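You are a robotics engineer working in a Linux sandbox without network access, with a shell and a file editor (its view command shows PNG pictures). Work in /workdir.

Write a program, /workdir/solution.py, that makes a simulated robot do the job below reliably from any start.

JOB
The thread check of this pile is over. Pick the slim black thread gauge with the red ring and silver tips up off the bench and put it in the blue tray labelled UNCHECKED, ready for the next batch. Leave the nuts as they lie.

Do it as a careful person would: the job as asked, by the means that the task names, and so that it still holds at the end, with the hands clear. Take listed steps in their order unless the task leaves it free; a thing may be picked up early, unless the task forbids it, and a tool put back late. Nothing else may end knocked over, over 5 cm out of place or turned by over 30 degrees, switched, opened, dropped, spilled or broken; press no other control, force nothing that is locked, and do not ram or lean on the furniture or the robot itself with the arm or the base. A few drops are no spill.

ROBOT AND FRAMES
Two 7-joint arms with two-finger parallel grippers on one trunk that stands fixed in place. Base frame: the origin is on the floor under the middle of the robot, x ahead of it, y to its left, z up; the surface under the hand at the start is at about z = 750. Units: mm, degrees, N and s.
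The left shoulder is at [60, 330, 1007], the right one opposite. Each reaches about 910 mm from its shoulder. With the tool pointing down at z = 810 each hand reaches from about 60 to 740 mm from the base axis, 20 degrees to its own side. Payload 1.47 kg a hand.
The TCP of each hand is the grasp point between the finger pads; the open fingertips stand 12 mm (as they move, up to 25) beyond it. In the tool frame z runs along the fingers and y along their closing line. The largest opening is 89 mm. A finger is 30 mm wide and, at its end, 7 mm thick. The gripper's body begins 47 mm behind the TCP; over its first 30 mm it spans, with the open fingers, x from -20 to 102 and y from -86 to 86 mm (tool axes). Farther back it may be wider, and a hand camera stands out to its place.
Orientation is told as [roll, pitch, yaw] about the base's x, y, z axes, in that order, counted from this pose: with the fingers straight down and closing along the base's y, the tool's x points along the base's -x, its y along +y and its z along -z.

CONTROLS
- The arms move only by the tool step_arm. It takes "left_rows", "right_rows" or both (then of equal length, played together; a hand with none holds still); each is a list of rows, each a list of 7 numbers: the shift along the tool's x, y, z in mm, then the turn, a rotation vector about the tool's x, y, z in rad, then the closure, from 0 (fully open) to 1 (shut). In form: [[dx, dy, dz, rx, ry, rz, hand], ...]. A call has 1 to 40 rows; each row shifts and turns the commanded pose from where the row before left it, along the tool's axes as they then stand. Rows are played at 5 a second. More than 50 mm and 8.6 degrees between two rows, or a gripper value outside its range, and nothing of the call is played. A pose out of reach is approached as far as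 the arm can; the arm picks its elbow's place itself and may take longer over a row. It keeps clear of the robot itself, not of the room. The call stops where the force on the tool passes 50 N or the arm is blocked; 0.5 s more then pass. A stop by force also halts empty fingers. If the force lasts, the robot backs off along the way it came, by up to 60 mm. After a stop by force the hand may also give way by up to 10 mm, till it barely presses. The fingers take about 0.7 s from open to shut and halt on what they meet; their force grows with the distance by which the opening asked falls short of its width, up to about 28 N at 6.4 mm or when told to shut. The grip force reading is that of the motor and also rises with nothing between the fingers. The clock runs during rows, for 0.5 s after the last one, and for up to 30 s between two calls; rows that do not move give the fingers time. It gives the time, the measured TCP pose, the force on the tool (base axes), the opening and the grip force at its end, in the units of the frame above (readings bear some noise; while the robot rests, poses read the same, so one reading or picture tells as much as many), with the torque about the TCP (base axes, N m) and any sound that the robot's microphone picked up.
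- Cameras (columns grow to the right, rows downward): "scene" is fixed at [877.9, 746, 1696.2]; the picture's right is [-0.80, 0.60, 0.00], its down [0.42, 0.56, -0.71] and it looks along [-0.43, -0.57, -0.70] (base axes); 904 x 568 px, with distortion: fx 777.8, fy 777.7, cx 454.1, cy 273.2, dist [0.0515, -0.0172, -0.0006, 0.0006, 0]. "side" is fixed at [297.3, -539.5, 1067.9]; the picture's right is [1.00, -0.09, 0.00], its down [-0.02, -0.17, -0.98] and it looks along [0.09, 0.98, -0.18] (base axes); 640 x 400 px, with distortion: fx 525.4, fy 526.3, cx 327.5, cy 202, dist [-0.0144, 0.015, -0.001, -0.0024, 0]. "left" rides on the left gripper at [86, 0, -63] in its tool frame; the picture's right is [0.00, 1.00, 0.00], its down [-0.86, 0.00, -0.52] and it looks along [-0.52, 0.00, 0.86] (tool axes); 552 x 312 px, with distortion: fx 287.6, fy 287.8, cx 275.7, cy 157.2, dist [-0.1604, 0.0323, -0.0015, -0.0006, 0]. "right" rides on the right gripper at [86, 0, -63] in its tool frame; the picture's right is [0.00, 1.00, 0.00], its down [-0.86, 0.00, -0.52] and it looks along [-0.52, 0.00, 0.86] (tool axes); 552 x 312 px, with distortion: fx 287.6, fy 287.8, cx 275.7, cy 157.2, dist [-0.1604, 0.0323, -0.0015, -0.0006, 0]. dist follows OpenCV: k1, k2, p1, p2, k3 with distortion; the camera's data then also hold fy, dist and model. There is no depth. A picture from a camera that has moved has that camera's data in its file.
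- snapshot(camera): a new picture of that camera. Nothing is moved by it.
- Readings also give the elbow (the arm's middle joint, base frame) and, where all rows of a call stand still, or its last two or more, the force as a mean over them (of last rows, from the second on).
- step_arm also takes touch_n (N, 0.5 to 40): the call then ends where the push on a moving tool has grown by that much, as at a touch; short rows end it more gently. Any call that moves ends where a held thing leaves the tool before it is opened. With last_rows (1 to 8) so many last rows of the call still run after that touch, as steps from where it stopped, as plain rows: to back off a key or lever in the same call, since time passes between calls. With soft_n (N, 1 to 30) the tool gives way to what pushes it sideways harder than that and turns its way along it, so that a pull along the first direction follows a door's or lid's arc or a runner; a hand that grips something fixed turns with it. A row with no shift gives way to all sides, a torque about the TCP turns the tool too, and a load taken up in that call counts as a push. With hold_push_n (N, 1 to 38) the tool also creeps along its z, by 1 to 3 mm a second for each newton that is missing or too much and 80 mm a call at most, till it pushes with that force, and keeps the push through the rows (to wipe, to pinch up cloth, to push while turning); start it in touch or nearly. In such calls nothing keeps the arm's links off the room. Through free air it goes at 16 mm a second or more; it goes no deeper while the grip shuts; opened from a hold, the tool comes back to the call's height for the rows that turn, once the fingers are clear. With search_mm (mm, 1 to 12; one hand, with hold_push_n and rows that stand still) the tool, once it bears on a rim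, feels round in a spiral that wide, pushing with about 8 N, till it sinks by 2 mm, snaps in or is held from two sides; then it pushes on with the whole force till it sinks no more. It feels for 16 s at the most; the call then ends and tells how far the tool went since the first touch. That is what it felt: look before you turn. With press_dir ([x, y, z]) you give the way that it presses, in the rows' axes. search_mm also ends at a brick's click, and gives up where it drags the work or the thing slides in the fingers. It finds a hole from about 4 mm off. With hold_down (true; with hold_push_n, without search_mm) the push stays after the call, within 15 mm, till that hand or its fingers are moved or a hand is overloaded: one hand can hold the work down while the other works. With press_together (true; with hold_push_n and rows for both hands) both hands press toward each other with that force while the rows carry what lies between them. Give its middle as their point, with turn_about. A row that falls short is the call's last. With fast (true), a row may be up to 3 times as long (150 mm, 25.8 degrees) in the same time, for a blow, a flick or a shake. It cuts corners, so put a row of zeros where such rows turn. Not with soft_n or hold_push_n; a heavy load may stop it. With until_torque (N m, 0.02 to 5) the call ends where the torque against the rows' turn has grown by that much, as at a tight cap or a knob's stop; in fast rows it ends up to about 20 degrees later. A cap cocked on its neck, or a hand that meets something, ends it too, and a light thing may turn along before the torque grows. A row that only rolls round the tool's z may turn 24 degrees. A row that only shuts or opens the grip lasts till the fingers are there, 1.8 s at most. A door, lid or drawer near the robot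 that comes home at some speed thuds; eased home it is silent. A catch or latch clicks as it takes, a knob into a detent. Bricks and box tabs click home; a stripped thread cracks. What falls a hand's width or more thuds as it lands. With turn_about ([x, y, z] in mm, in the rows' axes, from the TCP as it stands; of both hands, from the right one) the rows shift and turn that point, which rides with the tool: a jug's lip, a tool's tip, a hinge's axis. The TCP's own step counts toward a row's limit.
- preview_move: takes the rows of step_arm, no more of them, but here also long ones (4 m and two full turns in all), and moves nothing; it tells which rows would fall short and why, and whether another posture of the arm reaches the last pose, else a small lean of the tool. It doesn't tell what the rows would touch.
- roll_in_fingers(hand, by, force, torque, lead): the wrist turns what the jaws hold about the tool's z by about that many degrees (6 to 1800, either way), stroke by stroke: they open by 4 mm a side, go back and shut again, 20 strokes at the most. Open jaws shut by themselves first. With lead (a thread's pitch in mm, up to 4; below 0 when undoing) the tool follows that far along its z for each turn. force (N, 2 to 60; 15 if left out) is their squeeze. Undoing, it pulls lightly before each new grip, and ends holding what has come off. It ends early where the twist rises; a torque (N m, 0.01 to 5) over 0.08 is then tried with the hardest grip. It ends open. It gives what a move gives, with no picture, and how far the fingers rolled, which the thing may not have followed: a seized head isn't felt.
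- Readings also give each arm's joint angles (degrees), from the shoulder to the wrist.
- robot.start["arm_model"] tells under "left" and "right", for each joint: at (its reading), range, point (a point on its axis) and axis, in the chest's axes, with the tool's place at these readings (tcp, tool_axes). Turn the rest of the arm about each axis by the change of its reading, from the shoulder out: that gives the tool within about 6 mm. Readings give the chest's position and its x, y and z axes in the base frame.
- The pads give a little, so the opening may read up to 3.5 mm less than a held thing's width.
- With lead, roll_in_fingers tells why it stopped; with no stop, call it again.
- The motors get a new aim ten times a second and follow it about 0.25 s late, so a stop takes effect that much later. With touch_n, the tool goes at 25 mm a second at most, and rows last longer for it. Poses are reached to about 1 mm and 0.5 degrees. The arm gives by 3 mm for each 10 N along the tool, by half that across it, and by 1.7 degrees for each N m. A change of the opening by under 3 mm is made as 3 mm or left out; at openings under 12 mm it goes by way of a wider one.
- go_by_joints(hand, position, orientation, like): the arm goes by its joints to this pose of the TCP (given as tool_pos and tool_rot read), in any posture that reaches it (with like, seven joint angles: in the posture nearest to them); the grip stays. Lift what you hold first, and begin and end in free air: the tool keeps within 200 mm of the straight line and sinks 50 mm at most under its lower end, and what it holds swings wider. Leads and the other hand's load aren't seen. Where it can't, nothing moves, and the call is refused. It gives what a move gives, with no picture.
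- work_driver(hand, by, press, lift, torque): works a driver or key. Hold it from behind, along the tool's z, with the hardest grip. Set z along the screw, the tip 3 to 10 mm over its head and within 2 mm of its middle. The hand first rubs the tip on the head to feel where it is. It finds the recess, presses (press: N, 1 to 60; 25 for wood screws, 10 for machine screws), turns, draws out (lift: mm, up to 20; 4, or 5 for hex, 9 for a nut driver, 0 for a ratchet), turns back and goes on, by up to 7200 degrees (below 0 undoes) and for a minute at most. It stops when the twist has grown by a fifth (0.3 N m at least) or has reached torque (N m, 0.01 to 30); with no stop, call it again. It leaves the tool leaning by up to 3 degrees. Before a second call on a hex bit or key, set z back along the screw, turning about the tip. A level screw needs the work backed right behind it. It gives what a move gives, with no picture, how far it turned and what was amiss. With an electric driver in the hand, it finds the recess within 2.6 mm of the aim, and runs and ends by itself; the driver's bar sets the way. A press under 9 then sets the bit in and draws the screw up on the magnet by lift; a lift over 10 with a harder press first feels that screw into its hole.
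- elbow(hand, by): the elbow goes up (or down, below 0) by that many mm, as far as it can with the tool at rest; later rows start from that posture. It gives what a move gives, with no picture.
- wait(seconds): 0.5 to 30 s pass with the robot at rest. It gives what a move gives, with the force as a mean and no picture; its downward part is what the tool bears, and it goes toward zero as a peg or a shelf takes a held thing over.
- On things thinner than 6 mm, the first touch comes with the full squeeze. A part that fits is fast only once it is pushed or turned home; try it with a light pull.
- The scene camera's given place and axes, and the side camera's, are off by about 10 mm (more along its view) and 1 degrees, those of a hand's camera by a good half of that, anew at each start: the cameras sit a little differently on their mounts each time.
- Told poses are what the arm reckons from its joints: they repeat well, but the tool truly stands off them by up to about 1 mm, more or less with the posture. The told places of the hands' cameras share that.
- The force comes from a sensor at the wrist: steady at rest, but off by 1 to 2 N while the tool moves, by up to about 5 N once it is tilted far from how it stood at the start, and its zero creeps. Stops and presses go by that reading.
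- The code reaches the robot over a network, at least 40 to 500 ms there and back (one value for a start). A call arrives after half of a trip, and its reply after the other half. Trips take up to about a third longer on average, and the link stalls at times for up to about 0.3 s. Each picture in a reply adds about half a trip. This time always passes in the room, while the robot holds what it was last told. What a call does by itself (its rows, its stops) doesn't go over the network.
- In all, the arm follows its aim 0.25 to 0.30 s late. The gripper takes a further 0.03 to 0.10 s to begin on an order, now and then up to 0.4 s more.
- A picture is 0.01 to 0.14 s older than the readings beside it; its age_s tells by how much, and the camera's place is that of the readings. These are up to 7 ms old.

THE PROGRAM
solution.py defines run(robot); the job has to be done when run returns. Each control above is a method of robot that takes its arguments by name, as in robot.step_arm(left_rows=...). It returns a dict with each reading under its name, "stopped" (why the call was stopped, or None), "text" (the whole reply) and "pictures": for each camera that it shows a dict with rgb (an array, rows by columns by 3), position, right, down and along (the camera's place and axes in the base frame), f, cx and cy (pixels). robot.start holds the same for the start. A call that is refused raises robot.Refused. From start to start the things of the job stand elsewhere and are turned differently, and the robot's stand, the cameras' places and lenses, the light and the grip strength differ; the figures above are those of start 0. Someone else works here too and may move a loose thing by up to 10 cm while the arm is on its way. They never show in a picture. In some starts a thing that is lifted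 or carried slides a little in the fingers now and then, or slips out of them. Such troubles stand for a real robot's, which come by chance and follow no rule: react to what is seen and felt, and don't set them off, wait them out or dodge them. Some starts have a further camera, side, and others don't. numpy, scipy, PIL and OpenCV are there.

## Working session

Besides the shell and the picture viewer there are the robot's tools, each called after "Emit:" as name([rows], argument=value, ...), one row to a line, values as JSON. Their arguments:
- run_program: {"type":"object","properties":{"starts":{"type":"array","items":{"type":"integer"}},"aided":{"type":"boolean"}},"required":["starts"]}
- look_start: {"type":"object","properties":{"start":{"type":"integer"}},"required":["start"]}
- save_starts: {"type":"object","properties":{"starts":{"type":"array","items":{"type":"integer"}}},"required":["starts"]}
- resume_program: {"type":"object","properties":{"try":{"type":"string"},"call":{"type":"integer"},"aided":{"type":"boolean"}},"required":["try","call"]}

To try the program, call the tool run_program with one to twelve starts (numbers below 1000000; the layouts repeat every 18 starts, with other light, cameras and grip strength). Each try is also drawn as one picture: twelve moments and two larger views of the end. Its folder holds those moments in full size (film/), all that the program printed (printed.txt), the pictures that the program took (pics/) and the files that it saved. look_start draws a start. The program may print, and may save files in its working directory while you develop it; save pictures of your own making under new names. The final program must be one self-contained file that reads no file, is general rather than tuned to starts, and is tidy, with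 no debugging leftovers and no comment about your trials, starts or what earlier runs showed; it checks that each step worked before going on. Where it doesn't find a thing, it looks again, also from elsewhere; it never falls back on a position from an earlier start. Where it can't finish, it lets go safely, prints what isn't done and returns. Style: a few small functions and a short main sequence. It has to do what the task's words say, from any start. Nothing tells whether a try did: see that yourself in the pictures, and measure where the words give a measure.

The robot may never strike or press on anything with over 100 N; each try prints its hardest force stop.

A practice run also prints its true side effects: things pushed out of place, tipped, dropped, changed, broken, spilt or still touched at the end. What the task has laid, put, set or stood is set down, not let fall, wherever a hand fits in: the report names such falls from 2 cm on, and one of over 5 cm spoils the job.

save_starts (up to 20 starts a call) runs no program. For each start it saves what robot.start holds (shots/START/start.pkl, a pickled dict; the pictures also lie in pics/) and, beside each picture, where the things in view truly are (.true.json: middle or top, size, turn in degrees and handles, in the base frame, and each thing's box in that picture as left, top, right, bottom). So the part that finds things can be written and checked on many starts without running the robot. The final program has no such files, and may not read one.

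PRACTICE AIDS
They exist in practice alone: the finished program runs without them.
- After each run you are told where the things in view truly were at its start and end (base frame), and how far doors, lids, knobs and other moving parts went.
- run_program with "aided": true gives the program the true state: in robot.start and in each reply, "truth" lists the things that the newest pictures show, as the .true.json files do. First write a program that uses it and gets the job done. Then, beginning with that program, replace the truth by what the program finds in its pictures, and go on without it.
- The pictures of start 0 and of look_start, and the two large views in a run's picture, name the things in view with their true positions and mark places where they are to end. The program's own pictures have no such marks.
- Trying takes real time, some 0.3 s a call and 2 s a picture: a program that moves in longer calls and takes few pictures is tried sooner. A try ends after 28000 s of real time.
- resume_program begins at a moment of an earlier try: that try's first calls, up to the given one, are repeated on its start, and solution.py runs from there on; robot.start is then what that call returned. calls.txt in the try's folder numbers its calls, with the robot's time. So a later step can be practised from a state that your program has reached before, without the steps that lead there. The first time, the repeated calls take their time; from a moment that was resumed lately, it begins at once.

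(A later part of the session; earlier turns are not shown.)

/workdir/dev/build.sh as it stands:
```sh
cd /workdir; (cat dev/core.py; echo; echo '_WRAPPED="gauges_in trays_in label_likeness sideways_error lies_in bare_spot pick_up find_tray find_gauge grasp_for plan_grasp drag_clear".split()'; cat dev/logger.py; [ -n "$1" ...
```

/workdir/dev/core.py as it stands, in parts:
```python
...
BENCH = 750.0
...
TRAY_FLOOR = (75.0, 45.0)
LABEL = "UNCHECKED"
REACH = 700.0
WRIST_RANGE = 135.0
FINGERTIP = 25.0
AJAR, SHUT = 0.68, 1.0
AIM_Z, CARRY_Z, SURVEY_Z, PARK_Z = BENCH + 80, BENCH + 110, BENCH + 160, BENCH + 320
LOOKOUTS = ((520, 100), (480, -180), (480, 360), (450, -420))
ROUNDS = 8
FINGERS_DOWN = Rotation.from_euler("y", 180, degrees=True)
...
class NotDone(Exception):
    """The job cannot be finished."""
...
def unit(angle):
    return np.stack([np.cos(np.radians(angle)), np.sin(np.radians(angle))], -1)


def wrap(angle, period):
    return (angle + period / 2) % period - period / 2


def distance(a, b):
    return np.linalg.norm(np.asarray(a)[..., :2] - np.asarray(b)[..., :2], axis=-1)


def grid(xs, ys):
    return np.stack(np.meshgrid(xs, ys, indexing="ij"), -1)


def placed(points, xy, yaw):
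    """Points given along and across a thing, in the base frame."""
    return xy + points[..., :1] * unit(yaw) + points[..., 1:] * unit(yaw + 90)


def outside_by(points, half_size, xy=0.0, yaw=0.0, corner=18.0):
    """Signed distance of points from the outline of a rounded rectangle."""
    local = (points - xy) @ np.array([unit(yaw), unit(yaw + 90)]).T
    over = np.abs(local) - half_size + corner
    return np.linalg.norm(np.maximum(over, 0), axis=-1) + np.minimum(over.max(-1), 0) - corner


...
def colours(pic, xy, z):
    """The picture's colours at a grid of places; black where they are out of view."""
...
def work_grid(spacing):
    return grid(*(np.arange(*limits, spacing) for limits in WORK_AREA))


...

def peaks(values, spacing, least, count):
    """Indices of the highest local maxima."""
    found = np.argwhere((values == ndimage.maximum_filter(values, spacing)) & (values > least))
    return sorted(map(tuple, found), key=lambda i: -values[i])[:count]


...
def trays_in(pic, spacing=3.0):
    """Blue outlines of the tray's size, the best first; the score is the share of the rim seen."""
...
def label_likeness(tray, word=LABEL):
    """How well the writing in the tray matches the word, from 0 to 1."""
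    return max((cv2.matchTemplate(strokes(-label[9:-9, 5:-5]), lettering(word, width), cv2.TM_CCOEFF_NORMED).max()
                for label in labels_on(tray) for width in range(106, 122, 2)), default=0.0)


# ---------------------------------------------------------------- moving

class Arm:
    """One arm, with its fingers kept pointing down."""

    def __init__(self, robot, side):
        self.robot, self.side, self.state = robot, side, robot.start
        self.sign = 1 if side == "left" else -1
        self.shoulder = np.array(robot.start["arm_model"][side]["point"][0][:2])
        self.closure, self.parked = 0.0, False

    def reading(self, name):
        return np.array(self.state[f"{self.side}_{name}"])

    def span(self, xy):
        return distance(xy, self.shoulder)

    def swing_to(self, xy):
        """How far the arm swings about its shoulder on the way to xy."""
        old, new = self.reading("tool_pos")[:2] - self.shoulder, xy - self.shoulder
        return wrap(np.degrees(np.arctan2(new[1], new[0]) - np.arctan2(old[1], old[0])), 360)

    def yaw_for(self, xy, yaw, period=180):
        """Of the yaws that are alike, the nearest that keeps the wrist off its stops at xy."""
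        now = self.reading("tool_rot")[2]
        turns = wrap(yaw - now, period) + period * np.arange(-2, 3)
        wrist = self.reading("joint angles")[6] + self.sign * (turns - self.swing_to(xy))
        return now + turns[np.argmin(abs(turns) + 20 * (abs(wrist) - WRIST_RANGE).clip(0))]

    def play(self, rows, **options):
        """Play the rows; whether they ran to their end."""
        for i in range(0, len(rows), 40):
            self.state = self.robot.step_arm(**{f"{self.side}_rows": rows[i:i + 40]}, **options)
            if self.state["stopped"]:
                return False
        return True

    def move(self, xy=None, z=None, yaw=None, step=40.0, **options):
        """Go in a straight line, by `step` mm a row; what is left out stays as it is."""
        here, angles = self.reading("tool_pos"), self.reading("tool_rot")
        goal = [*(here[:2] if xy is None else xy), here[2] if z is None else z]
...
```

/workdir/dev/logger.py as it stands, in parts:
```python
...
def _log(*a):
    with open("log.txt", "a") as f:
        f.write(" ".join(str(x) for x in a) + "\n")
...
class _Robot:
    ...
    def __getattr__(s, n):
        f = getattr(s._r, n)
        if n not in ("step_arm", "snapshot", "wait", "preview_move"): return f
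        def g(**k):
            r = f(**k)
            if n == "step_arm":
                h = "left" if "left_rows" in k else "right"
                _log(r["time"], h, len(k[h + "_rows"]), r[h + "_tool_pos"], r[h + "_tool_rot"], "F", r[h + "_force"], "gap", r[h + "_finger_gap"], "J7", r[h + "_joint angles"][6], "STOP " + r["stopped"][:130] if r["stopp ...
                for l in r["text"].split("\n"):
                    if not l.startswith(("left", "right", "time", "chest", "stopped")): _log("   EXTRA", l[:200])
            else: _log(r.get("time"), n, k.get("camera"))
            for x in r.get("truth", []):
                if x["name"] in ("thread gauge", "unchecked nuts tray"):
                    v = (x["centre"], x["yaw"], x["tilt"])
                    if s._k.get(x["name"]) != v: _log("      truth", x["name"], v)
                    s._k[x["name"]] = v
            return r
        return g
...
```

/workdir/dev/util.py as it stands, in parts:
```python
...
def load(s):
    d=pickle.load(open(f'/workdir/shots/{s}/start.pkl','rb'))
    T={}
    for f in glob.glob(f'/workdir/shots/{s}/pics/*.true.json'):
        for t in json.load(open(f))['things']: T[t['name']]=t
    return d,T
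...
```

View /workdir/dev/o.png

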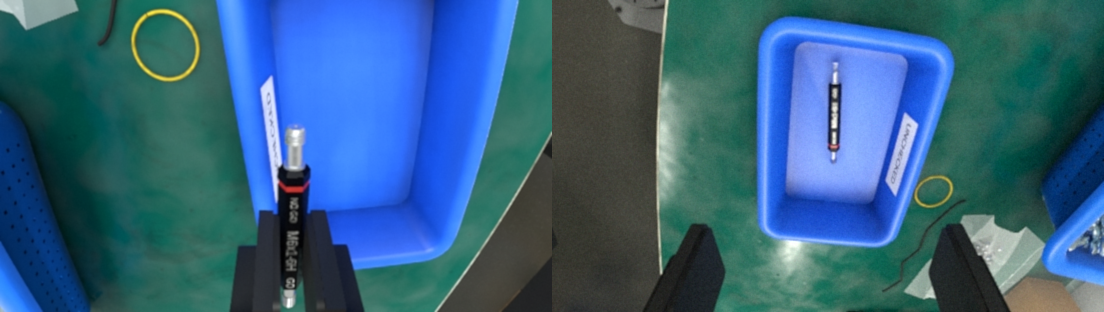

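```bash
cd /workdir && sed -n 26,36p runs/007_start3011/calls.txt | cut -c1-400; grep -h EXTRA runs/007_*/log.txt | sort | uniq -c | head; python - <<'E'
import json
print(json.load(open('/workdir/runs/007_start3011/pics/032_left.json')))
E
```

```text
26 47.7 s snapshot
27 49.8 s step_arm
28 54.4 s step_arm
29 56.8 s step_arm
30 59.4 s step_arm
31 61.1 s step_arm
32 62.6 s step_arm
33 63.0 s snapshot
34 63.6 s snapshot
35 64.2 s snapshot
36 69.1 s step_arm
{'position': [608.7, -127.5, 923.3], 'right': [-0.9952, -0.0978, -0.0015], 'down': [-0.0845, 0.8522, 0.5163], 'along': [-0.0492, 0.5139, -0.8565], 'f': 287.6, 'cx': 275.7, 'cy': 157.2, 'fy': 287.8, 'dist': [-0.1604, 0.0323, -0.0015, -0.0006, 0], 'model': 'radial', 'age_s': 0.046}
```

```bash
cd /workdir && sed -n 20,27p runs/007_start3011/calls.txt; cat > solution.py <<'E'
import sys; sys.path.insert(0,'/workdir/dev')
E
cat dev/core.py > solution.py; cat >> solution.py <<'E'

def run(robot):
    a = Arm(robot, "left") if "arm_model" in robot.start else None
    print(robot.start["text"])
E
```

```text
20 33.7 s step_arm
21 36.8 s step_arm
22 39.6 s step_arm
23 42.7 s step_arm
24 44.6 s step_arm
25 47.4 s step_arm
26 47.7 s snapshot
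27 49.8 s step_arm
```

Emit:
resume_program(try="runs/007_start3011", call=25)

```text
start 3011: the program ran to its end; ended at 48 s after 0 calls; force stops 0; side effects: gauge is still touched; picture: runs/008_start3011/film.png
truly, at the start (base frame, mm): thread gauge middle [676.0, 123.0, 754.0], turned 168.0 degrees; unchecked nuts tray middle [560.0, -62.0, 772.0], turned -79.0 degrees; coupling nut middle [562.0, 234.0, 754.0], turned 38.0 degrees; coupling nut middle [578.0, 215.0, 754.0], turned 75.0 degrees; coupling nut middle [596.0, 226.0, 754.0], turned 82.0 degrees; coupling nut middle [598.0, 208.0, 755.0], turned 110.0 degrees; coupling nut middle [601.0, 286.0, 754.0], turned 174.0 degrees; coupling nut middle [604.0, 307.0, 754.0], turned 29.0 degrees; coupling nut middle [616.0, 285.0, 754.0], turned 33.0 degrees; coupling nut middle [622.0, 307.0, 763.0], turned -35.0 degrees; coupling nut middle [617.0, 305.0, 755.0], turned 34.0 degrees; coupling nut middle [630.0, 276.0, 755.0], turned 145.0 degrees; coupling nut middle [641.0, 262.0, 754.0], turned 30.0 degrees; coupling nut middle [616.0, 328.0, 754.0], turned 5.0 degrees; coupling nut middle [636.0, 299.0, 754.0], turned -135.0 degrees; coupling nut middle [647.0, 279.0, 754.0], turned -171.0 degrees
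truly, at the end (base frame, mm): thread gauge middle [600.0, -46.0, 839.0], turned -175.0 degrees; unchecked nuts tray middle [560.0, -62.0, 772.0], turned -79.0 degrees; yellow rubber band middle [672.0, -93.0, 751.0]; black cord middle [699.0, -179.0, 751.0]; clear bag of steel balls middle [781.0, -185.0, 762.0]; coupling nut middle [598.0, 208.0, 755.0], turned 110.0 degrees; coupling nut middle [578.0, 215.0, 754.0], turned 75.0 degrees; coupling nut middle [596.0, 226.0, 754.0], turned 82.0 degrees; coupling nut middle [562.0, 234.0, 754.0], turned 38.0 degrees; parts basket middle [878.0, 67.0, 793.0], turned -93.0 degrees; coupling nut middle [641.0, 262.0, 754.0], turned 30.0 degrees; coupling nut middle [681.0, 256.0, 755.0], turned 128.0 degrees; coupling nut middle [659.0, 271.0, 755.0], turned 10.0 degrees; coupling nut middle [630.0, 276.0, 755.0], turned 145.0 degrees; coupling nut middle [677.0, 271.0, 755.0], turned 99.0 degrees; coupling nut middle [712.0, 260.0, 755.0], turned 33.0 degrees
truly, parts that move: small carton front flap turns from 0 (shut) to 170 (open) degrees: -0 at the start, -0 to -0 on the way, -0 at the end
time: 47.4
left_tool_pos: [599.7, -42.2, 860.3]
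left_tool_rot: [-0.2, 0.1, 95.6]
left_force: [0.0, 0.2, 0.0]
left_wrist_torque: [-0.03, 0.0, -0.01]
left_finger_gap: 10.5
left_grip_force: 19.9
left_joint angles: [175.4, -76.2, -92.9, 68.7, -76.3, 92.2, -20.4]
left_elbow: [349.2, 300.9, 1074.2]
left hand out of reach, approached as far as the arm can: row 9 (row 9: joint 1 at its end (1 is at the shoulder); short by 25.0 mm and 2.0 degrees)
right_tool_pos: [327.7, -598.7, 1070.1]
right_tool_rot: [0.1, 0.0, -150.7]
right_force: [-0.2, 0.1, 0.0]
right_wrist_torque: [-0.02, -0.04, 0.0]
right_finger_gap: 88.9
right_grip_force: 0.1
right_joint angles: [36.6, -47.2, -54.3, 116.7, -36.8, 94.3, -39.4]
right_elbow: [-70.0, -479.9, 1229.2]
left joints allow a turn about the tool's z of: [150.0, -190.0]
chest position: [-0.1, 0.1, 1007.1]
chest axes: [[1.0, 0.0, 0.0001], [0.0, 1.0, 0.0], [-0.0001, 0.0, 1.0]]
```

```bash
cd /workdir && python - <<'E'
import sys; sys.path.insert(0,'dev')
from util import load
import numpy as np
np.set_printoptions(suppress=True,linewidth=200)
d,T=load(0)
for s in ('left','right'):
    print(s)
    for k,v in d['arm_model'][s].items(): print('  ',k,np.round(v,2).tolist())
print([k for k in d if k not in('pictures',)])
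for s in list(range(18))+[18,19,100038]:
    d,T=load(s); print(s,np.round(d['left_joint angles']).astype(int),np.round(d['left_elbow']).astype(int),np.round(d['left_tool_pos']).astype(int),np.round(d['right_joint angles']).astype(int),np.round(d['right_elbow']).astype(int),np.round(d['right_tool_pos']).astype(int))
E
```

```text
left
   at [-51.88, -36.96, 32.57, 128.1, 18.98, 84.59, 153.28]
   range [[-175.0, 175.0], [-116.0, 118.0], [-175.0, 175.0], [-3.0, 181.0], [-175.0, 175.0], [-95.0, 178.0], [-175.0, 175.0]]
   point [[60.0, 330.0, 0.0], [60.0, 330.0, 0.0], [-48.8, 191.4, 234.1], [-4.7, 201.8, 260.7], [317.4, 335.5, 301.4], [317.4, 335.5, 301.4], [385.3, 369.7, 204.4]]
   axis [[0.0, 0.0, -1.0], [-0.79, 0.62, 0.0], [0.37, 0.47, -0.8], [-0.4, 0.86, 0.32], [-0.89, -0.45, 0.09], [-0.45, 0.89, -0.0], [-0.0, 0.0, 1.0]]Traceback (most recent call last):
  File "<stdin>", line 8, in <module>
    return _wrapfunc(a, 'round', decimals=decimals, out=out)
    return _wrapit(obj, method, *args, **kwds)
    result = getattr(arr, method)(*args, **kwds)
numpy._core._exceptions._UFuncOutputCastingError: Cannot cast ufunc 'multiply' output from dtype('float64') to dtype('bool') with casting rule 'same_kind'
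```

```bash
cd /workdir && python - <<'E'
import sys; sys.path.insert(0,'dev')
from util import load
import numpy as np
np.set_printoptions(suppress=True,linewidth=200)
d,T=load(0)
for k,v in d['arm_model']['left'].items(): 
    if k not in ('at','range','point','axis'): print('  ',k,v)
print(d['arm_model']['right'])
for s in list(range(18))+[18,19,100038]:
    d,T=load(s); print(s,np.round(d['left_joint angles']).astype(int),np.round(d['left_elbow']).astype(int),np.round(d['left_tool_pos']).astype(int),np.round(d['right_joint angles']).astype(int),np.round(d['right_elbow']).astype(int),np.round(d['right_tool_pos']).astype(int))
E
```

```text
   slides [False, False, False, False, False, False, False]
   tcp [385.4, 369.7, 54.6]
   tool_axes [[-1.0, 0.0004, -0.0002], [0.0004, 1.0, 0.0], [0.0002, 0.0, -1.0]]
{'at': [10.29, 22.62, 27.93, 82.5, -10.61, 77.59, -141.15], 'range': [[-175.0, 175.0], [-116.0, 118.0], [-175.0, 175.0], [-3.0, 181.0], [-175.0, 175.0], [-95.0, 178.0], [-175.0, 175.0]], 'point': [[60.0, -330.0, 0.0], [60.0, -330.0, 0.0], [170.9, -309.9, 270.5], [208.6, -278.0, 252.6], [491.4, -69.8, 252.8], [491.4, -69.8, 252.8], [550.6, -22.4, 155.7]], 'axis': [[0.0, 0.0, 1.0], [-0.1786, 0.9839, 0.0], [0.3785, 0.0687, 0.9231], [-0.5832, 0.7921, 0.1802], [0.762, 0.6103, -0.2165], [-0.6251, 0.7806, 0.0005], [-0.0016, -0.0007, -1.0]], 'slides': [False, False, False, False, False, False, False], 'tcp': [550.3, -22.5, 5.9], 'tool_axes': [[-1.0, 0.0028, 0.0016], [0.0028, 1.0, -0.0007], [-0.0016, -0.0007, -1.0]]}
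0 [-52 -37  33 128  19  85 153] [  -5  202 1268] [ 385  370 1062] [  10   23   28   82  -11   78 -141] [ 209 -278 1260] [ 550  -22 1013]
1 [  63  -25  -24  118  -10   85 -138] [  44  410 1293] [ 367  136 1095] [  53  -10  -24  116   -4   73 -149] [  75 -345 1304] [ 444 -131 1029]
2 [  78  -36  -43  117  -24   91 -139] [  65  478 1265] [ 402  230 1097] [  28   -3    4  108    0   75 -148] [  92 -309 1302] [ 455  -85 1040]
3 [  60  -21  -21  113   -8   87 -139] [  47  393 1298] [ 372  123 1108] [  78  -34  -44  118  -23   88 -139] [  69 -467 1271] [ 409 -217 1082]
4 [  39  -17  -14  115   -4   81 -154] [  40  363 1302] [ 426  182 1080] [  59  -24  -21  118   -8   85 -140] [  38 -403 1295] [ 367 -135 1094]
5 [  36  -26  -16  124   -7   81 -157] [   3  389 1293] [ 400  232 1070] [  59  -23  -21  117   -8   85 -139] [  39 -400 1296] [ 368 -133 1097]
6 [  59  -37  -22  122  -13   93 -140] [   7  457 1271] [ 335  203 1116] [  44   -8  -16  118   -2   69 -150] [  76 -334 1304] [ 446 -127 1009]
7 [  27   -4    3  114    0   70 -150] [  87  312 1303] [ 453   97 1011] [  73  -46  -40  124  -28   94 -139] [  38 -514 1240] [ 375 -272 1084]
8 [  52  -19  -14  115   -4   83 -141] [  42  373 1301] [ 376  110 1088] [  64  -37  -45  128  -26   81 -150] [  30 -478 1264] [ 414 -293 1029]
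9 [  40  -15  -14  118   -4   76 -153] [  48  357 1303] [ 431  168 1051] [  82  -28  -47  115  -20   86 -140] [  84 -439 1283] [ 424 -186 1081]
10 [  20   -1    6  109    0   72 -154] [ 101  309 1301] [ 484  123 1022] [  62  -29  -23  118  -11   89 -139] [  30 -429 1286] [ 356 -163 1109]
11 [  47  -13   -8  109   -2   84 -140] [  54  346 1304] [ 384   78 1096] [  75  -40  -43  126  -26   86 -139] [  53 -494 1255] [ 394 -242 1057]
12 [-84 -29  66 111  27  82 156] [  94  200 1273] [ 495  344 1049] [  35  -10    4  109    1   82 -141] [  57 -328 1305] [ 387  -59 1085]
13 [  29   -4    2  113    0   71 -149] [  89  312 1303] [ 453   94 1018] [  94  -30  -68  118  -29   76 -143] [ 119 -457 1270] [ 481 -232 1009]
14 [  84  -34  -51  125  -26   79 -136] [  86  472 1268] [ 416  201 1027] [  56  -19  -18  117   -6   82 -140] [  46 -380 1300] [ 376 -110 1081]
15 [-32 -15  -1 118   0  77 147] [  37  317 1303] [ 394  551 1055] [  75  -41  -42  122  -26   91 -139] [  53 -496 1254] [ 391 -249 1083]
16 [  81  -45  -47  126  -31   88 -134] [  71  514 1241] [ 394  242 1049] [  45  -15   -7  117   -2   78 -141] [  48 -352 1304] [ 382  -86 1059]
17 [  69  -32  -28  119  -15   90 -135] [  43  447 1280] [ 354  167 1108] [  51  -10  -22  113   -4   76 -149] [  75 -343 1304] [ 444 -129 1050]
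18 [-88 -22  60 108  19  84 148] [ 102  246 1289] [ 476  449 1077] [  36  -10    4  111    1   79 -140] [  60 -325 1305] [ 389  -52 1068]
19 [  39  -19  -16  125   -5   73 -155] [  33  370 1301] [ 421  192 1029] [  81  -32  -48  123  -24   80 -138] [  80 -459 1275] [ 418 -198 1039]
100038 [  69  -36  -28  120  -16   93 -135] [  33  466 1271] [ 343  189 1114] [  38  -12    1  113    0   79 -141] [  52 -335 1305] [ 386  -68 1068]
```

```bash
cd /workdir && for d in runs/007_*; do echo $d $(grep "truth thread" $d/log.txt | sed 's/.*gauge//; s/\.0//g; s/[][() ]//g' | awk -F, '{printf "%s,%s,%s/%s ", $1,$2,$3,$5}'); done
```

```text
runs/007_start10020 626,173,754/90 626,174,755/90 625,174,838/90 387,3,839/90 435,-4,840/90 435,-4,770/90 435,-4,758/90
runs/007_start1009 576,123,754/90 578,124,755/90 577,124,838/90 381,-117,841/91 377,-155,838/90 378,-155,838/90 388,-124,839/91 388,-125,769/91 388,-124,758/90 387,-124,758/90
runs/007_start11022 676,123,754/90 676,124,755/90 677,124,837/90 563,-82,840/90 562,-83,840/90 520,-72,839/90 521,-72,769/90 521,-72,758/90 520,-74,758/90
runs/007_start12023 626,173,754/90 625,173,755/90 625,173,839/90 470,-189,839/90 470,-190,839/90 462,-150,839/90 462,-150,769/90 463,-150,758/90 462,-150,758/90
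runs/007_start2010 626,173,754/90 628,173,755/90 627,173,839/90 388,1,838/90 435,-13,839/90 435,-13,769/90 435,-13,758/90 434,-15,758/90
runs/007_start3011 676,123,754/90 679,122,754/90 678,122,838/90 600,-46,839/90 548,-46,839/90 549,-46,768/90 549,-46,758/90
runs/007_start4012 626,173,754/90 626,174,754/90 625,174,839/90 398,-63,839/90 441,-61,841/90 441,-60,771/90 441,-60,758/90 440,-59,758/90
runs/007_start5013 626,123,754/90 625,122,755/90 624,122,839/90 426,-195,837/89 426,-195,838/90 427,-156,839/90 428,-156,769/89 428,-157,758/90 430,-157,758/90
runs/007_start6014 626,123,754/90 626,123,755/90 626,123,837/90 475,34,838/90 475,33,838/90 456,73,838/90 456,73,767/90 457,73,758/90 456,73,758/90
runs/007_start7016 676,173,754/90 677,173,755/90 676,173,838/90 487,-123,838/90 487,-124,838/90 513,-89,838/90 514,-88,768/90 514,-88,758/90 513,-88,758/90
runs/007_start8017 576,73,754/90 579,73,754/90 579,73,837/90 444,-161,837/90 444,-161,838/90 433,-199,839/90 433,-199,768/90 434,-198,758/90 432,-198,758/90
runs/007_start9019 576,123,754/90 577,123,755/90 577,123,838/90 375,-110,838/90 374,-110,839/90 391,-71,839/90 392,-71,769/90 392,-71,759/90 394,-72,758/90
```

```bash
cd /workdir && python - <<'E'
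s=open('dev/core.py').read()
a=s.index('# ---------------------------------------------------------------- moving')
s=s[:a]+'''# ---------------------------------------------------------------- moving

class Arm:
    """One arm, with its fingers kept pointing down."""

    def __init__(self, robot, side):
        self.robot, self.side, self.state = robot, side, robot.start
        self.sign = 1 if side == "left" else -1
        self.shoulder = np.array(robot.start["arm_model"][side]["point"][0][:2])
        self.closure, self.parked = 0.0, False

    def reading(self, name):
        return np.array(self.state[f"{self.side}_{name}"])

    def span(self, xy):
        return distance(xy, self.shoulder)

    def outward(self, xy):
        return heading(xy - self.shoulder)

    def wrist_at(self, xy, yaw):
        """The last joint's angle with the hand at this place and the elbow up."""
        return wrap(180 + self.sign * (yaw - self.outward(xy)), 360)

    def yaw_for(self, xy, yaw, period=180):
        """Of the yaws that are alike, the nearest that keeps the wrist off its stops at xy."""
        here, now = self.reading("tool_pos")[:2], self.reading("tool_rot")[2]
        turns = wrap(yaw - now, period) + period * np.arange(-2, 3)
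        wrist = self.reading("joint angles")[6] + self.sign * (turns - self.outward(xy) + self.outward(here))
        return now + turns[np.argmin(abs(turns) + 20 * (abs(wrist) - WRIST_RANGE).clip(0))]

    def swing(self, xy, yaw):
        """Go high above the bench by the joints, into the elbow-up posture that keeps them off their stops."""
        self.rise(SURVEY_Z)
        xy = self.shoulder + min(self.span(xy), 580) * unit(self.outward(xy))
        yaw = self.yaw_for(xy, yaw)
        like = [-self.sign * self.outward(xy), 10, 0, 90, 0, 80, self.wrist_at(xy, yaw)]
        self.state = self.robot.go_by_joints(hand=self.side, position=[*map(float, xy), HIGH_Z],
                                             orientation=[0, 0, float(wrap(yaw, 360))], like=[*map(float, like)])
        self.parked = False

    def play(self, rows, **options):
        for i in range(0, len(rows), 40):
            self.state = self.robot.step_arm(**{f"{self.side}_rows": rows[i:i + 40]}, **options)
            if self.state["stopped"]:
                break

    def move(self, xy=None, z=None, yaw=None, step=40.0, **options):
        """Go in a straight line, by `step` mm a row, keeping what is left out; whether the hand got there."""
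        here, angles = self.reading("tool_pos"), self.reading("tool_rot")
        goal = [*(here[:2] if xy is None else xy), here[2] if z is None else z]
        upright = [0, 0, angles[2] if yaw is None else yaw]
        count = int(max(np.linalg.norm(goal - here) / step, abs(upright[2] - angles[2]) / 8)) + 1
        path = np.linspace(here, goal, count + 1)
        frames = Rotation.from_euler("xyz", np.linspace(angles, upright, count + 1), degrees=True) * FINGERS_DOWN
        back = frames[:-1].inv()
        rows = np.column_stack([back.apply(np.diff(path, axis=0)), (back * frames[1:]).as_rotvec(),
                                np.full(count, self.closure)])
        self.play(rows.tolist(), **options)
        return (not self.state["stopped"] and np.linalg.norm(self.reading("tool_pos") - goal) < 10
                and abs(wrap(self.reading("tool_rot")[2] - upright[2], 360)) < 8)

    def lower_to_touch(self, z):
        """Go down till the hand meets something, slowly near the fingertip height z; the height reached."""
        if self.move(z=z + FINGERTIP + 12, step=4, touch_n=3):
            self.move(z=z + FINGERTIP - 10, step=2, touch_n=2.5)
        return self.reading("tool_pos")[2] - FINGERTIP

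    def ease_and_grip(self, rise, closure):
        """Come off the surface a little, then work the fingers."""
        self.play([[0, 0, -rise, 0, 0, 0, self.closure]] + [[0] * 6 + [self.closure]] * 2 + [[0] * 6 + [closure]] * 3)
        self.closure = closure

    def holds(self):
        return self.closure == SHUT and 4 < self.reading("finger_gap") < 14

    def rise(self, z):
        if self.reading("tool_pos")[2] < z - 3:
            self.move(z=z, step=20)

    def park(self):
        if not self.parked:
            self.swing(self.shoulder + 420 * unit(40 * self.sign), 130 * self.sign)
            self.parked = True

    def look(self):
        return snapshot(self.robot, self.side)


def snapshot(robot, camera):
    return robot.snapshot(camera=camera)["pictures"][camera]


def arm_for(arms, *places):
    """The arm that best reaches all the places, else the first of them; the other is taken out of its way."""
    def effort(arm):
        spans = arm.span(places)
        return spans[0] > REACH, spans.max() > REACH, spans.max() + 120 * arm.parked

    arm, other = sorted(arms, key=effort)
    other.park()
    return arm


# ---------------------------------------------------------------- looking for things

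def close_look(arm, guess, detect, z, back=0.0, step=40.0):
    """Hover in line with a thing, following it till it is found where it was expected."""
    for _ in range(4):
        yaw = arm.yaw_for(guess.xy, guess.yaw)
        xy = guess.xy - back * unit(yaw)
        if arm.span(guess.xy) > REACH + 15 or not arm.move(xy, z, yaw, step):
            return None
        seen = near(guess, detect(arm.look()))
        if not seen or distance(seen.xy, guess.xy) < 20 and abs(wrap(seen.yaw - guess.yaw, 180)) < 10:
            return seen
        guess = seen
    return None


def near(guess, things):
    """The best of the things that may be the guessed one, even if that has been moved."""
    return next((thing for thing in things if distance(thing.xy, guess.xy) < 150), None)


def sightings(robot, arms, detect):
    """Likely places of a thing within reach: in the present views, then from above each part of the bench."""
    def best_in(pics):
        things = sorted((thing for pic in pics for thing in detect(pic)), key=lambda thing: -thing.score)
        things = [t for t in things if min(arm.span(t.xy) for arm in arms) < REACH + 15]
        return [t for i, t in enumerate(things) if all(distance(t.xy, u.xy) > 60 for u in things[:i])][:3]

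    yield from best_in([snapshot(robot, camera) for camera in ("scene", "left", "right")])
    for xy in np.array(LOOKOUTS, float):
        arm = arm_for(arms, xy)
        arm.swing(xy, 90)
        yield from best_in([arm.look(), snapshot(robot, "scene")])


def tray_views(arm, tray):
    """The tray as it was seen, then from nearer by and from either side."""
    yield tray
    for side in (45, -45):
        yaw = arm.yaw_for(tray.xy, tray.yaw)
        arm.move(placed(np.array([0, side]), tray.xy, yaw), CARRY_Z, yaw)
        pic = arm.look()
        tray = near(tray, trays_in(pic)) or tray._replace(pic=pic)
        yield tray


def find_tray(robot, arms):
    for guess in sightings(robot, arms, trays_in):
        arm = arm_for(arms, guess.xy)
        arm.swing(guess.xy, guess.yaw)
        tray = close_look(arm, guess, trays_in, SURVEY_Z, back=45)
        if tray and any(label_likeness(view) > 0.5 for view in tray_views(arm, tray)):
            return tray
    raise NotDone(f"no tray labelled {LABEL} was found within reach")


def find_gauge(robot, arms, tray):
    for guess in sightings(robot, arms, gauges_in):
        arm = arm_for(arms, guess.xy, tray.xy)
        if distance(arm.reading("tool_pos"), guess.xy) > 60:
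            arm.swing(guess.xy, guess.yaw)
        gauge = close_look(arm, guess, gauges_in, SURVEY_Z)
        if gauge:
            return arm, gauge
    raise NotDone("the gauge was not found within reach")


def lies_in(gauge, tray):
    """Whether the gauge's picture shows it on the floor of the tray."""
    tray = near(tray, trays_in(gauge.pic))
    ends = placed(np.array([[-44.5, 0], [44.5, 0]]), gauge.xy, gauge.yaw)
    return bool(tray) and outside_by(ends, TRAY_FLOOR, tray.xy, tray.yaw, 8).max() < 12


def bare_spot(arms, arm, gauge, tray):
    """The clearest patch of mat that both arms reach, between the gauge and the tray."""
    middle = np.array([(gauge.xy[0] + tray.xy[0]) / 2 - 30, 0])
    arm.swing(middle, gauge.yaw)
    cells = work_grid(2.0)
    mat = ndimage.binary_closing(is_mat(colours(arm.look(), cells, BENCH)))
    room = 2.0 * ndimage.distance_transform_edt(np.pad(mat, 1))[1:-1, 1:-1]
    room[np.max([a.span(cells) for a in arms], 0) > REACH - 20] = 0
    best = np.unravel_index(np.argmax(room.clip(0, 110) - 0.05 * distance(cells, middle)), room.shape)
    if room[best] < 55:
        raise NotDone("no arm reaches both the gauge and the tray, and there is no room to pass it on")
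    return cells[best]


# ---------------------------------------------------------------- the job

def pick_up(arm, gauge):
    """Grip the gauge across the middle of its handle and lift it; whether it came along."""
    gauge = close_look(arm, gauge, gauges_in, AIM_Z)
    if not gauge:
        return False
    xy = gauge.xy - sideways_error(arm, gauge.pic)
    if arm.move(xy, yaw=arm.yaw_for(xy, gauge.yaw)) and arm.lower_to_touch(BENCH) < BENCH + 7:
        arm.ease_and_grip(1.0, SHUT)
        if not arm.holds():
            arm.ease_and_grip(0.0, AJAR)
    arm.rise(CARRY_Z)
    return arm.holds()


def sideways_error(arm, pic):
    """How far to the side the hand's camera sees things, judged by where it sees the two fingers."""
    tool, yaw = arm.reading("tool_pos"), arm.reading("tool_rot")[2]
    across = np.arange(-45, 45.1, 0.5)
    rgb = colours(pic, placed(grid(np.arange(-8, 8.0), across), tool[:2], yaw), tool[2] - FINGERTIP + 3)
    dark = ((rgb.max(-1) < 75) & (rgb.max(-1) - rgb.min(-1) < 22)).mean(0)
    half_gap = arm.reading("finger_gap") / 2

    def fit(shift):
        edge = abs(across - shift) - half_gap
        return dark @ (np.sign(edge) * (abs(edge) < 5))

    return max(np.arange(-12, 12.1, 0.5), key=fit) * unit(yaw + 90)


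def set_down(arm, xy, yaw, floor):
    """Lower the gauge till it touches and let go, unless it meets something well above the floor."""
    if arm.move(xy, CARRY_Z, arm.yaw_for(xy, yaw), step=25) and arm.holds():
        if arm.lower_to_touch(floor) < floor + 28:
            arm.ease_and_grip(1.5, AJAR)
    arm.rise(CARRY_Z)


def put_in_tray(arm, tray):
    """Carry the gauge over and lay it along the tray's floor; the tray as last seen, or None if it was not."""
    seen = None
    for z in (CARRY_Z, SURVEY_Z, SURVEY_Z):
        if arm.holds():
            seen = close_look(arm, seen or tray, trays_in, z, back=45, step=25)
            if seen and arm.holds():
                set_down(arm, seen.xy, seen.yaw, BENCH + 3)
    return seen


def let_go(arm):
    """Leave the hand empty, ajar and above everything on the bench."""
    if arm.holds():
        arm.lower_to_touch(BENCH)
        arm.ease_and_grip(1.5, AJAR)
    arm.rise(CARRY_Z)
    arm.closure = AJAR
    arm.rise(SURVEY_Z)


def do_job(robot, arms):
    tray = None
    for _ in range(ROUNDS):
        tray = tray or find_tray(robot, arms)
        arm, gauge = find_gauge(robot, arms, tray)
        if lies_in(gauge, tray):
            return
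        stopover = bare_spot(arms, arm, gauge, tray) if arm.span(tray.xy) > REACH else None
        arm.closure = AJAR
        if pick_up(arm, gauge):
            if stopover is None:
                tray = put_in_tray(arm, tray)
            if arm.holds():
                set_down(arm, gauge.xy if stopover is None else stopover, gauge.yaw, BENCH)
        let_go(arm)
    raise NotDone("every attempt to move the gauge failed")


def run(robot):
    arms = [Arm(robot, "left"), Arm(robot, "right")]
    try:
        do_job(robot, arms)
        print("The gauge lies in the UNCHECKED tray.")
    except (NotDone, robot.Refused) as trouble:
        print(f"Not done, the gauge is not in the UNCHECKED tray: {trouble}")
    for arm in arms:
        let_go(arm)
'''
s=s.replace('PARK_Z = BENCH + 80, BENCH + 110, BENCH + 160, BENCH + 320','HIGH_Z = BENCH + 80, BENCH + 110, BENCH + 160, BENCH + 270')
s=s.replace('''def wrap(angle''','''def heading(vector):
    return np.degrees(np.arctan2(vector[1], vector[0]))


def wrap(angle''',1)
s=s.replace('''def peaks(''','''def is_mat(rgb):
    return (rgb[..., 1] > 1.1 * rgb[..., 0] + 5) & (rgb[..., 1] > 0.9 * rgb[..., 2])


def peaks(''',1)
open('dev/core.py','w').write(s)
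l=open('dev/logger.py').read()
l=l.replace('("step_arm", "snapshot", "wait", "preview_move")','("step_arm", "snapshot", "go_by_joints")')
l=l.replace('''if n == "step_arm":
                h = "left" if "left_rows" in k else "right"
                _log(r["time"], h, len(k[h + "_rows"]),''','''if n != "snapshot":
                h = k.get("hand") or ("left" if "left_rows" in k else "right")
                _log(r["time"], h, len(k.get(h + "_rows", [])) or "SWING",''')
l=l.replace('"J7", r[h + "_joint angles"][6]','"J", [round(x) for x in r[h + "_joint angles"]]')
l=l.replace('''if not l.startswith(("left", "right", "time", "chest", "stopped"))''','''if not l.startswith(("left_", "right_", "time", "chest", "stopped")) and "joints allow" not in l''')
open('dev/logger.py','w').write(l)
E
bash dev/build.sh
```

```text
(no output)
```

Emit:
run_program(starts=[3011,360,363,372,375,368], aided=true)

```text
start 3011: the program ran to its end; ended at 60 s after 36 calls; force stops 0; side effects: none; picture: runs/009_start3011/film.png
truly, at the start (base frame, mm): thread gauge middle [676.0, 123.0, 754.0], turned 168.0 degrees; unchecked nuts tray middle [560.0, -62.0, 772.0], turned -79.0 degrees; coupling nut middle [562.0, 234.0, 754.0], turned 38.0 degrees; coupling nut middle [578.0, 215.0, 754.0], turned 75.0 degrees; coupling nut middle [596.0, 226.0, 754.0], turned 82.0 degrees; coupling nut middle [598.0, 208.0, 755.0], turned 110.0 degrees; coupling nut middle [601.0, 286.0, 754.0], turned 174.0 degrees; coupling nut middle [604.0, 307.0, 754.0], turned 29.0 degrees; coupling nut middle [616.0, 285.0, 754.0], turned 33.0 degrees; coupling nut middle [622.0, 307.0, 763.0], turned -35.0 degrees; coupling nut middle [617.0, 305.0, 755.0], turned 34.0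 degrees; coupling nut middle [630.0, 276.0, 755.0], turned 145.0 degrees; coupling nut middle [641.0, 262.0, 754.0], turned 30.0 degrees; coupling nut middle [616.0, 328.0, 754.0], turned 5.0 degrees; coupling nut middle [636.0, 299.0, 754.0], turned -135.0 degrees; coupling nut middle [647.0, 279.0, 754.0], turned -171.0 degrees
truly, at the end (base frame, mm): thread gauge middle [551.0, -72.0, 758.0], turned -164.0 degrees; unchecked nuts tray middle [560.0, -62.0, 772.0], turned -79.0 degrees; yellow rubber band middle [672.0, -93.0, 751.0]; black cord middle [699.0, -179.0, 751.0]; clear bag of steel balls middle [781.0, -185.0, 762.0]; coupling nut middle [598.0, 208.0, 755.0], turned 110.0 degrees; coupling nut middle [578.0, 215.0, 754.0], turned 75.0 degrees; coupling nut middle [596.0, 226.0, 754.0], turned 82.0 degrees; coupling nut middle [562.0, 234.0, 754.0], turned 38.0 degrees; mobile phone middle [745.0, -350.0, 754.0], turned -80.0 degrees; parts basket middle [878.0, 67.0, 793.0], turned -93.0 degrees; coupling nut middle [641.0, 262.0, 754.0], turned 30.0 degrees; coupling nut middle [681.0, 256.0, 755.0], turned 128.0 degrees; coupling nut middle [630.0, 276.0, 755.0], turned 145.0 degrees; coupling nut middle [659.0, 271.0, 755.0], turned 10.0 degrees; coupling nut middle [601.0, 286.0, 754.0], turned 174.0 degrees
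truly, parts that move: small carton front flap turns from 0 (shut) to 170 (open) degrees: -0 at the start, -0 to -0 on the way, -0 at the end
The gauge lies in the UNCHECKED tray.

start 360: the program ran to its end; ended at 51 s after 37 calls; force stops 0; side effects: none; picture: runs/009_start360/film.png
truly, at the start (base frame, mm): thread gauge middle [576.0, 173.0, 754.0], turned 168.0 degrees; unchecked nuts tray middle [377.0, 136.0, 772.0], turned -7.0 degrees; coupling nut middle [462.0, 284.0, 754.0], turned 38.0 degrees; coupling nut middle [521.0, 357.0, 763.0], turned -34.0 degrees; coupling nut middle [501.0, 336.0, 754.0], turned 174.0 degrees; coupling nut middle [504.0, 357.0, 754.0], turned 29.0 degrees; coupling nut middle [517.0, 355.0, 755.0], turned 34.0 degrees; coupling nut middle [516.0, 335.0, 754.0], turned 33.0 degrees; coupling nut middle [516.0, 378.0, 754.0], turned 5.0 degrees; coupling nut middle [478.0, 265.0, 754.0], turned 75.0 degrees; coupling nut middle [496.0, 276.0, 754.0], turned 82.0 degrees; coupling nut middle [540.0, 384.0, 764.0], turned 137.0 degrees; coupling nut middle [512.0, 405.0, 755.0], turned -25.0 degrees; coupling nut middle [530.0, 371.0, 755.0], turned -158.0 degrees; coupling nut middle [530.0, 326.0, 755.0], turned 145.0 degrees; coupling nut middle [524.0, 394.0, 754.0], turned -163.0 degrees
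truly, at the end (base frame, mm): thread gauge middle [379.0, 132.0, 758.0], turned -99.0 degrees; unchecked nuts tray middle [377.0, 136.0, 772.0], turned -7.0 degrees; coupling nut middle [478.0, 265.0, 754.0], turned 75.0 degrees; coupling nut middle [498.0, 258.0, 755.0], turned 110.0 degrees; coupling nut middle [462.0, 284.0, 754.0], turned 38.0 degrees; coupling nut middle [496.0, 276.0, 754.0], turned 82.0 degrees; coupling nut middle [501.0, 336.0, 754.0], turned 174.0 degrees; coupling nut middle [541.0, 312.0, 754.0], turned 30.0 degrees; coupling nut middle [516.0, 335.0, 754.0], turned 33.0 degrees; coupling nut middle [530.0, 326.0, 755.0], turned 145.0 degrees; yellow rubber band middle [572.0, -43.0, 751.0]; coupling nut middle [547.0, 329.0, 754.0], turned -171.0 degrees; coupling nut middle [504.0, 357.0, 754.0], turned 29.0 degrees; coupling nut middle [559.0, 322.0, 755.0], turned 10.0 degrees; coupling nut middle [521.0, 357.0, 763.0], turned -34.0 degrees; coupling nut middle [517.0, 355.0, 755.0], turned 34.0 degrees
The gauge lies in the UNCHECKED tray.

start 363: the program ran to its end; ended at 102 s after 56 calls; force stops 0; side effects: none; picture: runs/009_start363/film.png
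truly, at the start (base frame, mm): thread gauge middle [676.0, 173.0, 754.0], turned 168.0 degrees; unchecked nuts tray middle [576.0, -180.0, 772.0], turned 89.0 degrees; coupling nut middle [578.0, 265.0, 754.0], turned 75.0 degrees; coupling nut middle [562.0, 284.0, 754.0], turned 38.0 degrees; coupling nut middle [598.0, 258.0, 755.0], turned 110.0 degrees; coupling nut middle [596.0, 276.0, 754.0], turned 82.0 degrees; coupling nut middle [601.0, 336.0, 754.0], turned 174.0 degrees; coupling nut middle [616.0, 335.0, 754.0], turned 33.0 degrees; coupling nut middle [641.0, 312.0, 754.0], turned 30.0 degrees; coupling nut middle [630.0, 326.0, 755.0], turned 145.0 degrees; coupling nut middle [604.0, 357.0, 754.0], turned 29.0 degrees; coupling nut middle [622.0, 357.0, 763.0], turned -35.0 degrees; coupling nut middle [617.0, 355.0, 755.0], turned 34.0 degrees; coupling nut middle [647.0, 329.0, 754.0], turned -171.0 degrees; coupling nut middle [659.0, 321.0, 755.0], turned 10.0 degrees; coupling nut middle [657.0, 340.0, 763.0], turned 34.0 degrees
truly, at the end (base frame, mm): thread gauge middle [565.0, -177.0, 758.0], turned 180.0 degrees; unchecked nuts tray middle [576.0, -180.0, 772.0], turned 89.0 degrees; black cord middle [699.0, -129.0, 751.0]; yellow rubber band middle [672.0, -43.0, 751.0]; mobile phone middle [745.0, -300.0, 754.0], turned -80.0 degrees; clear bag of steel balls middle [781.0, -135.0, 762.0]; small carton front flap middle [910.0, -191.0, 871.0], turned to -0.0 degrees (shut 0.0, open 170.0); coupling nut middle [614.0, 676.0, 754.0], turned 170.0 degrees; tall clear plastic bag middle [930.0, -186.0, 900.0]; small brown carton middle [930.0, -190.0, 811.0], turned -90.0 degrees; small carton back flap middle [950.0, -191.0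, 871.0], turned to -0.0 degrees (shut 0.0, open 170.0); coupling nut middle [612.0, 404.0, 755.0], turned -25.0 degrees; coupling nut middle [638.0, 432.0, 755.0], turned 44.0 degrees; coupling nut middle [657.0, 448.0, 754.0], turned -40.0 degrees; coupling nut middle [633.0, 410.0, 755.0], turned 3.0 degrees; coupling nut middle [624.0, 394.0, 754.0], turned -163.0 degrees
truly, parts that move: small carton front flap turns from 0 (shut) to 170 (open) degrees: -0 at the start, -0 to -0 on the way, -0 at the end; small carton back flap turns from 0 (shut) to 170 (open) degrees: -0 at the start, -0 to -0 on the way, -0 at the end
The gauge lies in the UNCHECKED tray.

start 372: the program ran to its end; ended at 60 s after 34 calls; force stops 0; side effects: none; picture: runs/009_start372/film.png
truly, at the start (base frame, mm): thread gauge middle [626.0, 173.0, 754.0], turned 168.0 degrees; unchecked nuts tray middle [438.0, -8.0, 772.0], turned 174.0 degrees; yellow rubber band middle [622.0, -43.0, 751.0]; black cord middle [649.0, -129.0, 751.0]; coupling nut middle [512.0, 284.0, 754.0], turned 38.0 degrees; coupling nut middle [528.0, 265.0, 754.0], turned 75.0 degrees; coupling nut middle [548.0, 258.0, 755.0], turned 110.0 degrees; coupling nut middle [546.0, 276.0, 754.0], turned 82.0 degrees; coupling nut middle [551.0, 336.0, 754.0], turned 174.0 degrees; coupling nut middle [566.0, 335.0, 754.0], turned 33.0 degrees; coupling nut middle [554.0, 357.0, 754.0], turned 29.0 degrees; coupling nut middle [580.0, 326.0, 755.0], turned 145.0 degrees; coupling nut middle [572.0, 357.0, 763.0], turned -35.0 degrees; coupling nut middle [591.0, 312.0, 754.0], turned 30.0 degrees; coupling nut middle [567.0, 355.0, 755.0], turned 34.0 degrees; coupling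 nut middle [597.0, 329.0, 754.0], turned -171.0 degrees
truly, at the end (base frame, mm): thread gauge middle [439.0, -1.0, 758.0], turned -96.0 degrees; unchecked nuts tray middle [438.0, -8.0, 772.0], turned 174.0 degrees; yellow rubber band middle [622.0, -43.0, 751.0]; black cord middle [649.0, -129.0, 751.0]; coupling nut middle [528.0, 265.0, 754.0], turned 75.0 degrees; coupling nut middle [548.0, 258.0, 755.0], turned 110.0 degrees; coupling nut middle [512.0, 284.0, 754.0], turned 38.0 degrees; coupling nut middle [546.0, 276.0, 754.0], turned 82.0 degrees; clear bag of steel balls middle [731.0, -135.0, 762.0]; coupling nut middle [591.0, 312.0, 754.0], turned 30.0 degrees; coupling nut middle [551.0, 336.0, 754.0], turned 174.0 degrees; coupling nut middle [580.0, 326.0, 755.0], turned 145.0 degrees; coupling nut middle [566.0, 335.0, 754.0], turned 33.0 degrees; coupling nut middle [631.0, 306.0, 755.0], turned 128.0 degrees; coupling nut middle [609.0, 321.0, 755.0], turned 10.0 degrees; coupling nut middle [597.0, 329.0, 754.0], turned -171.0 degrees
The gauge lies in the UNCHECKED tray.

start 375: the program ran to its end; ended at 87 s after 56 calls; force stops 0; side effects: none; picture: runs/009_start375/film.png
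truly, at the start (base frame, mm): thread gauge middle [676.0, 73.0, 754.0], turned 168.0 degrees; unchecked nuts tray middle [523.0, -274.0, 772.0], turned 84.0 degrees; coupling nut middle [562.0, 184.0, 754.0], turned 38.0 degrees; coupling nut middle [578.0, 165.0, 754.0], turned 75.0 degrees; coupling nut middle [598.0, 158.0, 755.0], turned 110.0 degrees; coupling nut middle [596.0, 176.0, 754.0], turned 82.0 degrees; coupling nut middle [601.0, 236.0, 754.0], turned 174.0 degrees; coupling nut middle [616.0, 235.0, 754.0], turned 33.0 degrees; coupling nut middle [630.0, 226.0, 755.0], turned 145.0 degrees; coupling nut middle [641.0, 212.0, 754.0], turned 30.0 degrees; coupling nut middle [622.0, 257.0, 763.0], turned -35.0 degrees; coupling nut middle [604.0, 257.0, 754.0], turned 29.0 degrees; coupling nut middle [617.0, 255.0, 755.0], turned 34.0 degrees; coupling nut middle [647.0, 229.0, 754.0], turned -171.0 degrees; coupling nut middle [657.0, 240.0, 763.0], turned 34.0 degrees; coupling nut middle [636.0, 249.0, 754.0], turned -135.0 degrees
truly, at the end (base frame, mm): thread gauge middle [527.0, -274.0, 758.0], turned 174.0 degrees; unchecked nuts tray middle [523.0, -274.0, 772.0], turned 84.0 degrees; black cord middle [699.0, -229.0, 751.0]; yellow rubber band middle [672.0, -143.0, 751.0]; mobile phone middle [745.0, -400.0, 754.0], turned -80.0 degrees; clear bag of steel balls middle [781.0, -235.0, 762.0]; small carton front flap middle [910.0, -291.0, 871.0], turned to -0.0 degrees (shut 0.0, open 170.0); tall clear plastic bag middle [930.0, -286.0, 900.0]; small brown carton middle [930.0, -290.0, 811.0], turned -90.0 degrees; coupling nut middle [643.0, 399.0, 754.0], turned 157.0 degrees; small carton back flap middle [950.0, -291.0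, 871.0], turned to -0.0 degrees (shut 0.0, open 170.0)
truly, parts that move: small carton front flap turns from 0 (shut) to 170 (open) degrees: -0 at the start, -0 to -0 on the way, -0 at the end; small carton back flap turns from 0 (shut) to 170 (open) degrees: -0 at the start, -0 to -0 on the way, -0 at the end
The gauge lies in the UNCHECKED tray.

start 368: the program ran to its end; ended at 89 s after 62 calls; force stops 0; side effects: none; picture: runs/009_start368/film.png
truly, at the start (base frame, mm): thread gauge middle [626.0, 123.0, 754.0], turned 168.0 degrees; unchecked nuts tray middle [449.0, -291.0, 772.0], turned -18.0 degrees; coupling nut middle [528.0, 215.0, 754.0], turned 75.0 degrees; coupling nut middle [512.0, 234.0, 754.0], turned 38.0 degrees; coupling nut middle [548.0, 208.0, 755.0], turned 110.0 degrees; coupling nut middle [546.0, 226.0, 754.0], turned 82.0 degrees; coupling nut middle [551.0, 286.0, 754.0], turned 174.0 degrees; coupling nut middle [566.0, 285.0, 754.0], turned 33.0 degrees; coupling nut middle [591.0, 262.0, 754.0], turned 30.0 degrees; coupling nut middle [580.0, 276.0, 755.0], turned 145.0 degrees; coupling nut middle [572.0, 307.0, 763.0], turned -35.0 degrees; coupling nut middle [554.0, 307.0, 754.0], turned 29.0 degrees; coupling nut middle [567.0, 305.0, 755.0], turned 34.0 degrees; coupling nut middle [597.0, 279.0, 754.0], turned -171.0 degrees; coupling nut middle [607.0, 291.0, 763.0], turned 34.0 degrees; coupling nut middle [609.0, 271.0, 755.0], turned 10.0 degrees
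truly, at the end (base frame, mm): thread gauge middle [449.0, -291.0, 758.0], turned 72.0 degrees; unchecked nuts tray middle [449.0, -291.0, 772.0], turned -18.0 degrees; black cord middle [649.0, -179.0, 751.0]; mobile phone middle [695.0, -350.0, 754.0], turned -80.0 degrees; yellow rubber band middle [622.0, -93.0, 751.0]; coupling nut middle [564.0, 626.0, 754.0], turned 170.0 degrees; clear bag of steel balls middle [731.0, -185.0, 762.0]; coupling nut middle [590.0, 615.0, 754.0], turned -141.0 degrees; coupling nut middle [586.0, 487.0, 754.0], turned -136.0 degrees; coupling nut middle [612.0, 514.0, 754.0], turned 135.0 degrees; coupling nut middle [608.0, 486.0, 754.0], turned 162.0 degrees; coupling nut middle [628.0, 518.0, 754.0], turned 171.0 degrees; coupling nut middle [593.0, 449.0, 754.0], turned 157.0 degrees; coupling nut middle [588.0, 382.0, 755.0], turned 44.0 degrees; coupling nut middle [626.0, 426.0, 755.0], turned -44.0 degrees; coupling nut middle [607.0, 398.0, 754.0], turned -40.0 degrees
truly, parts that move: small carton front flap turns from 0 (shut) to 170 (open) degrees: -0 at the start, -0 to -0 on the way, -0 at the end
The gauge lies in the UNCHECKED tray.
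```

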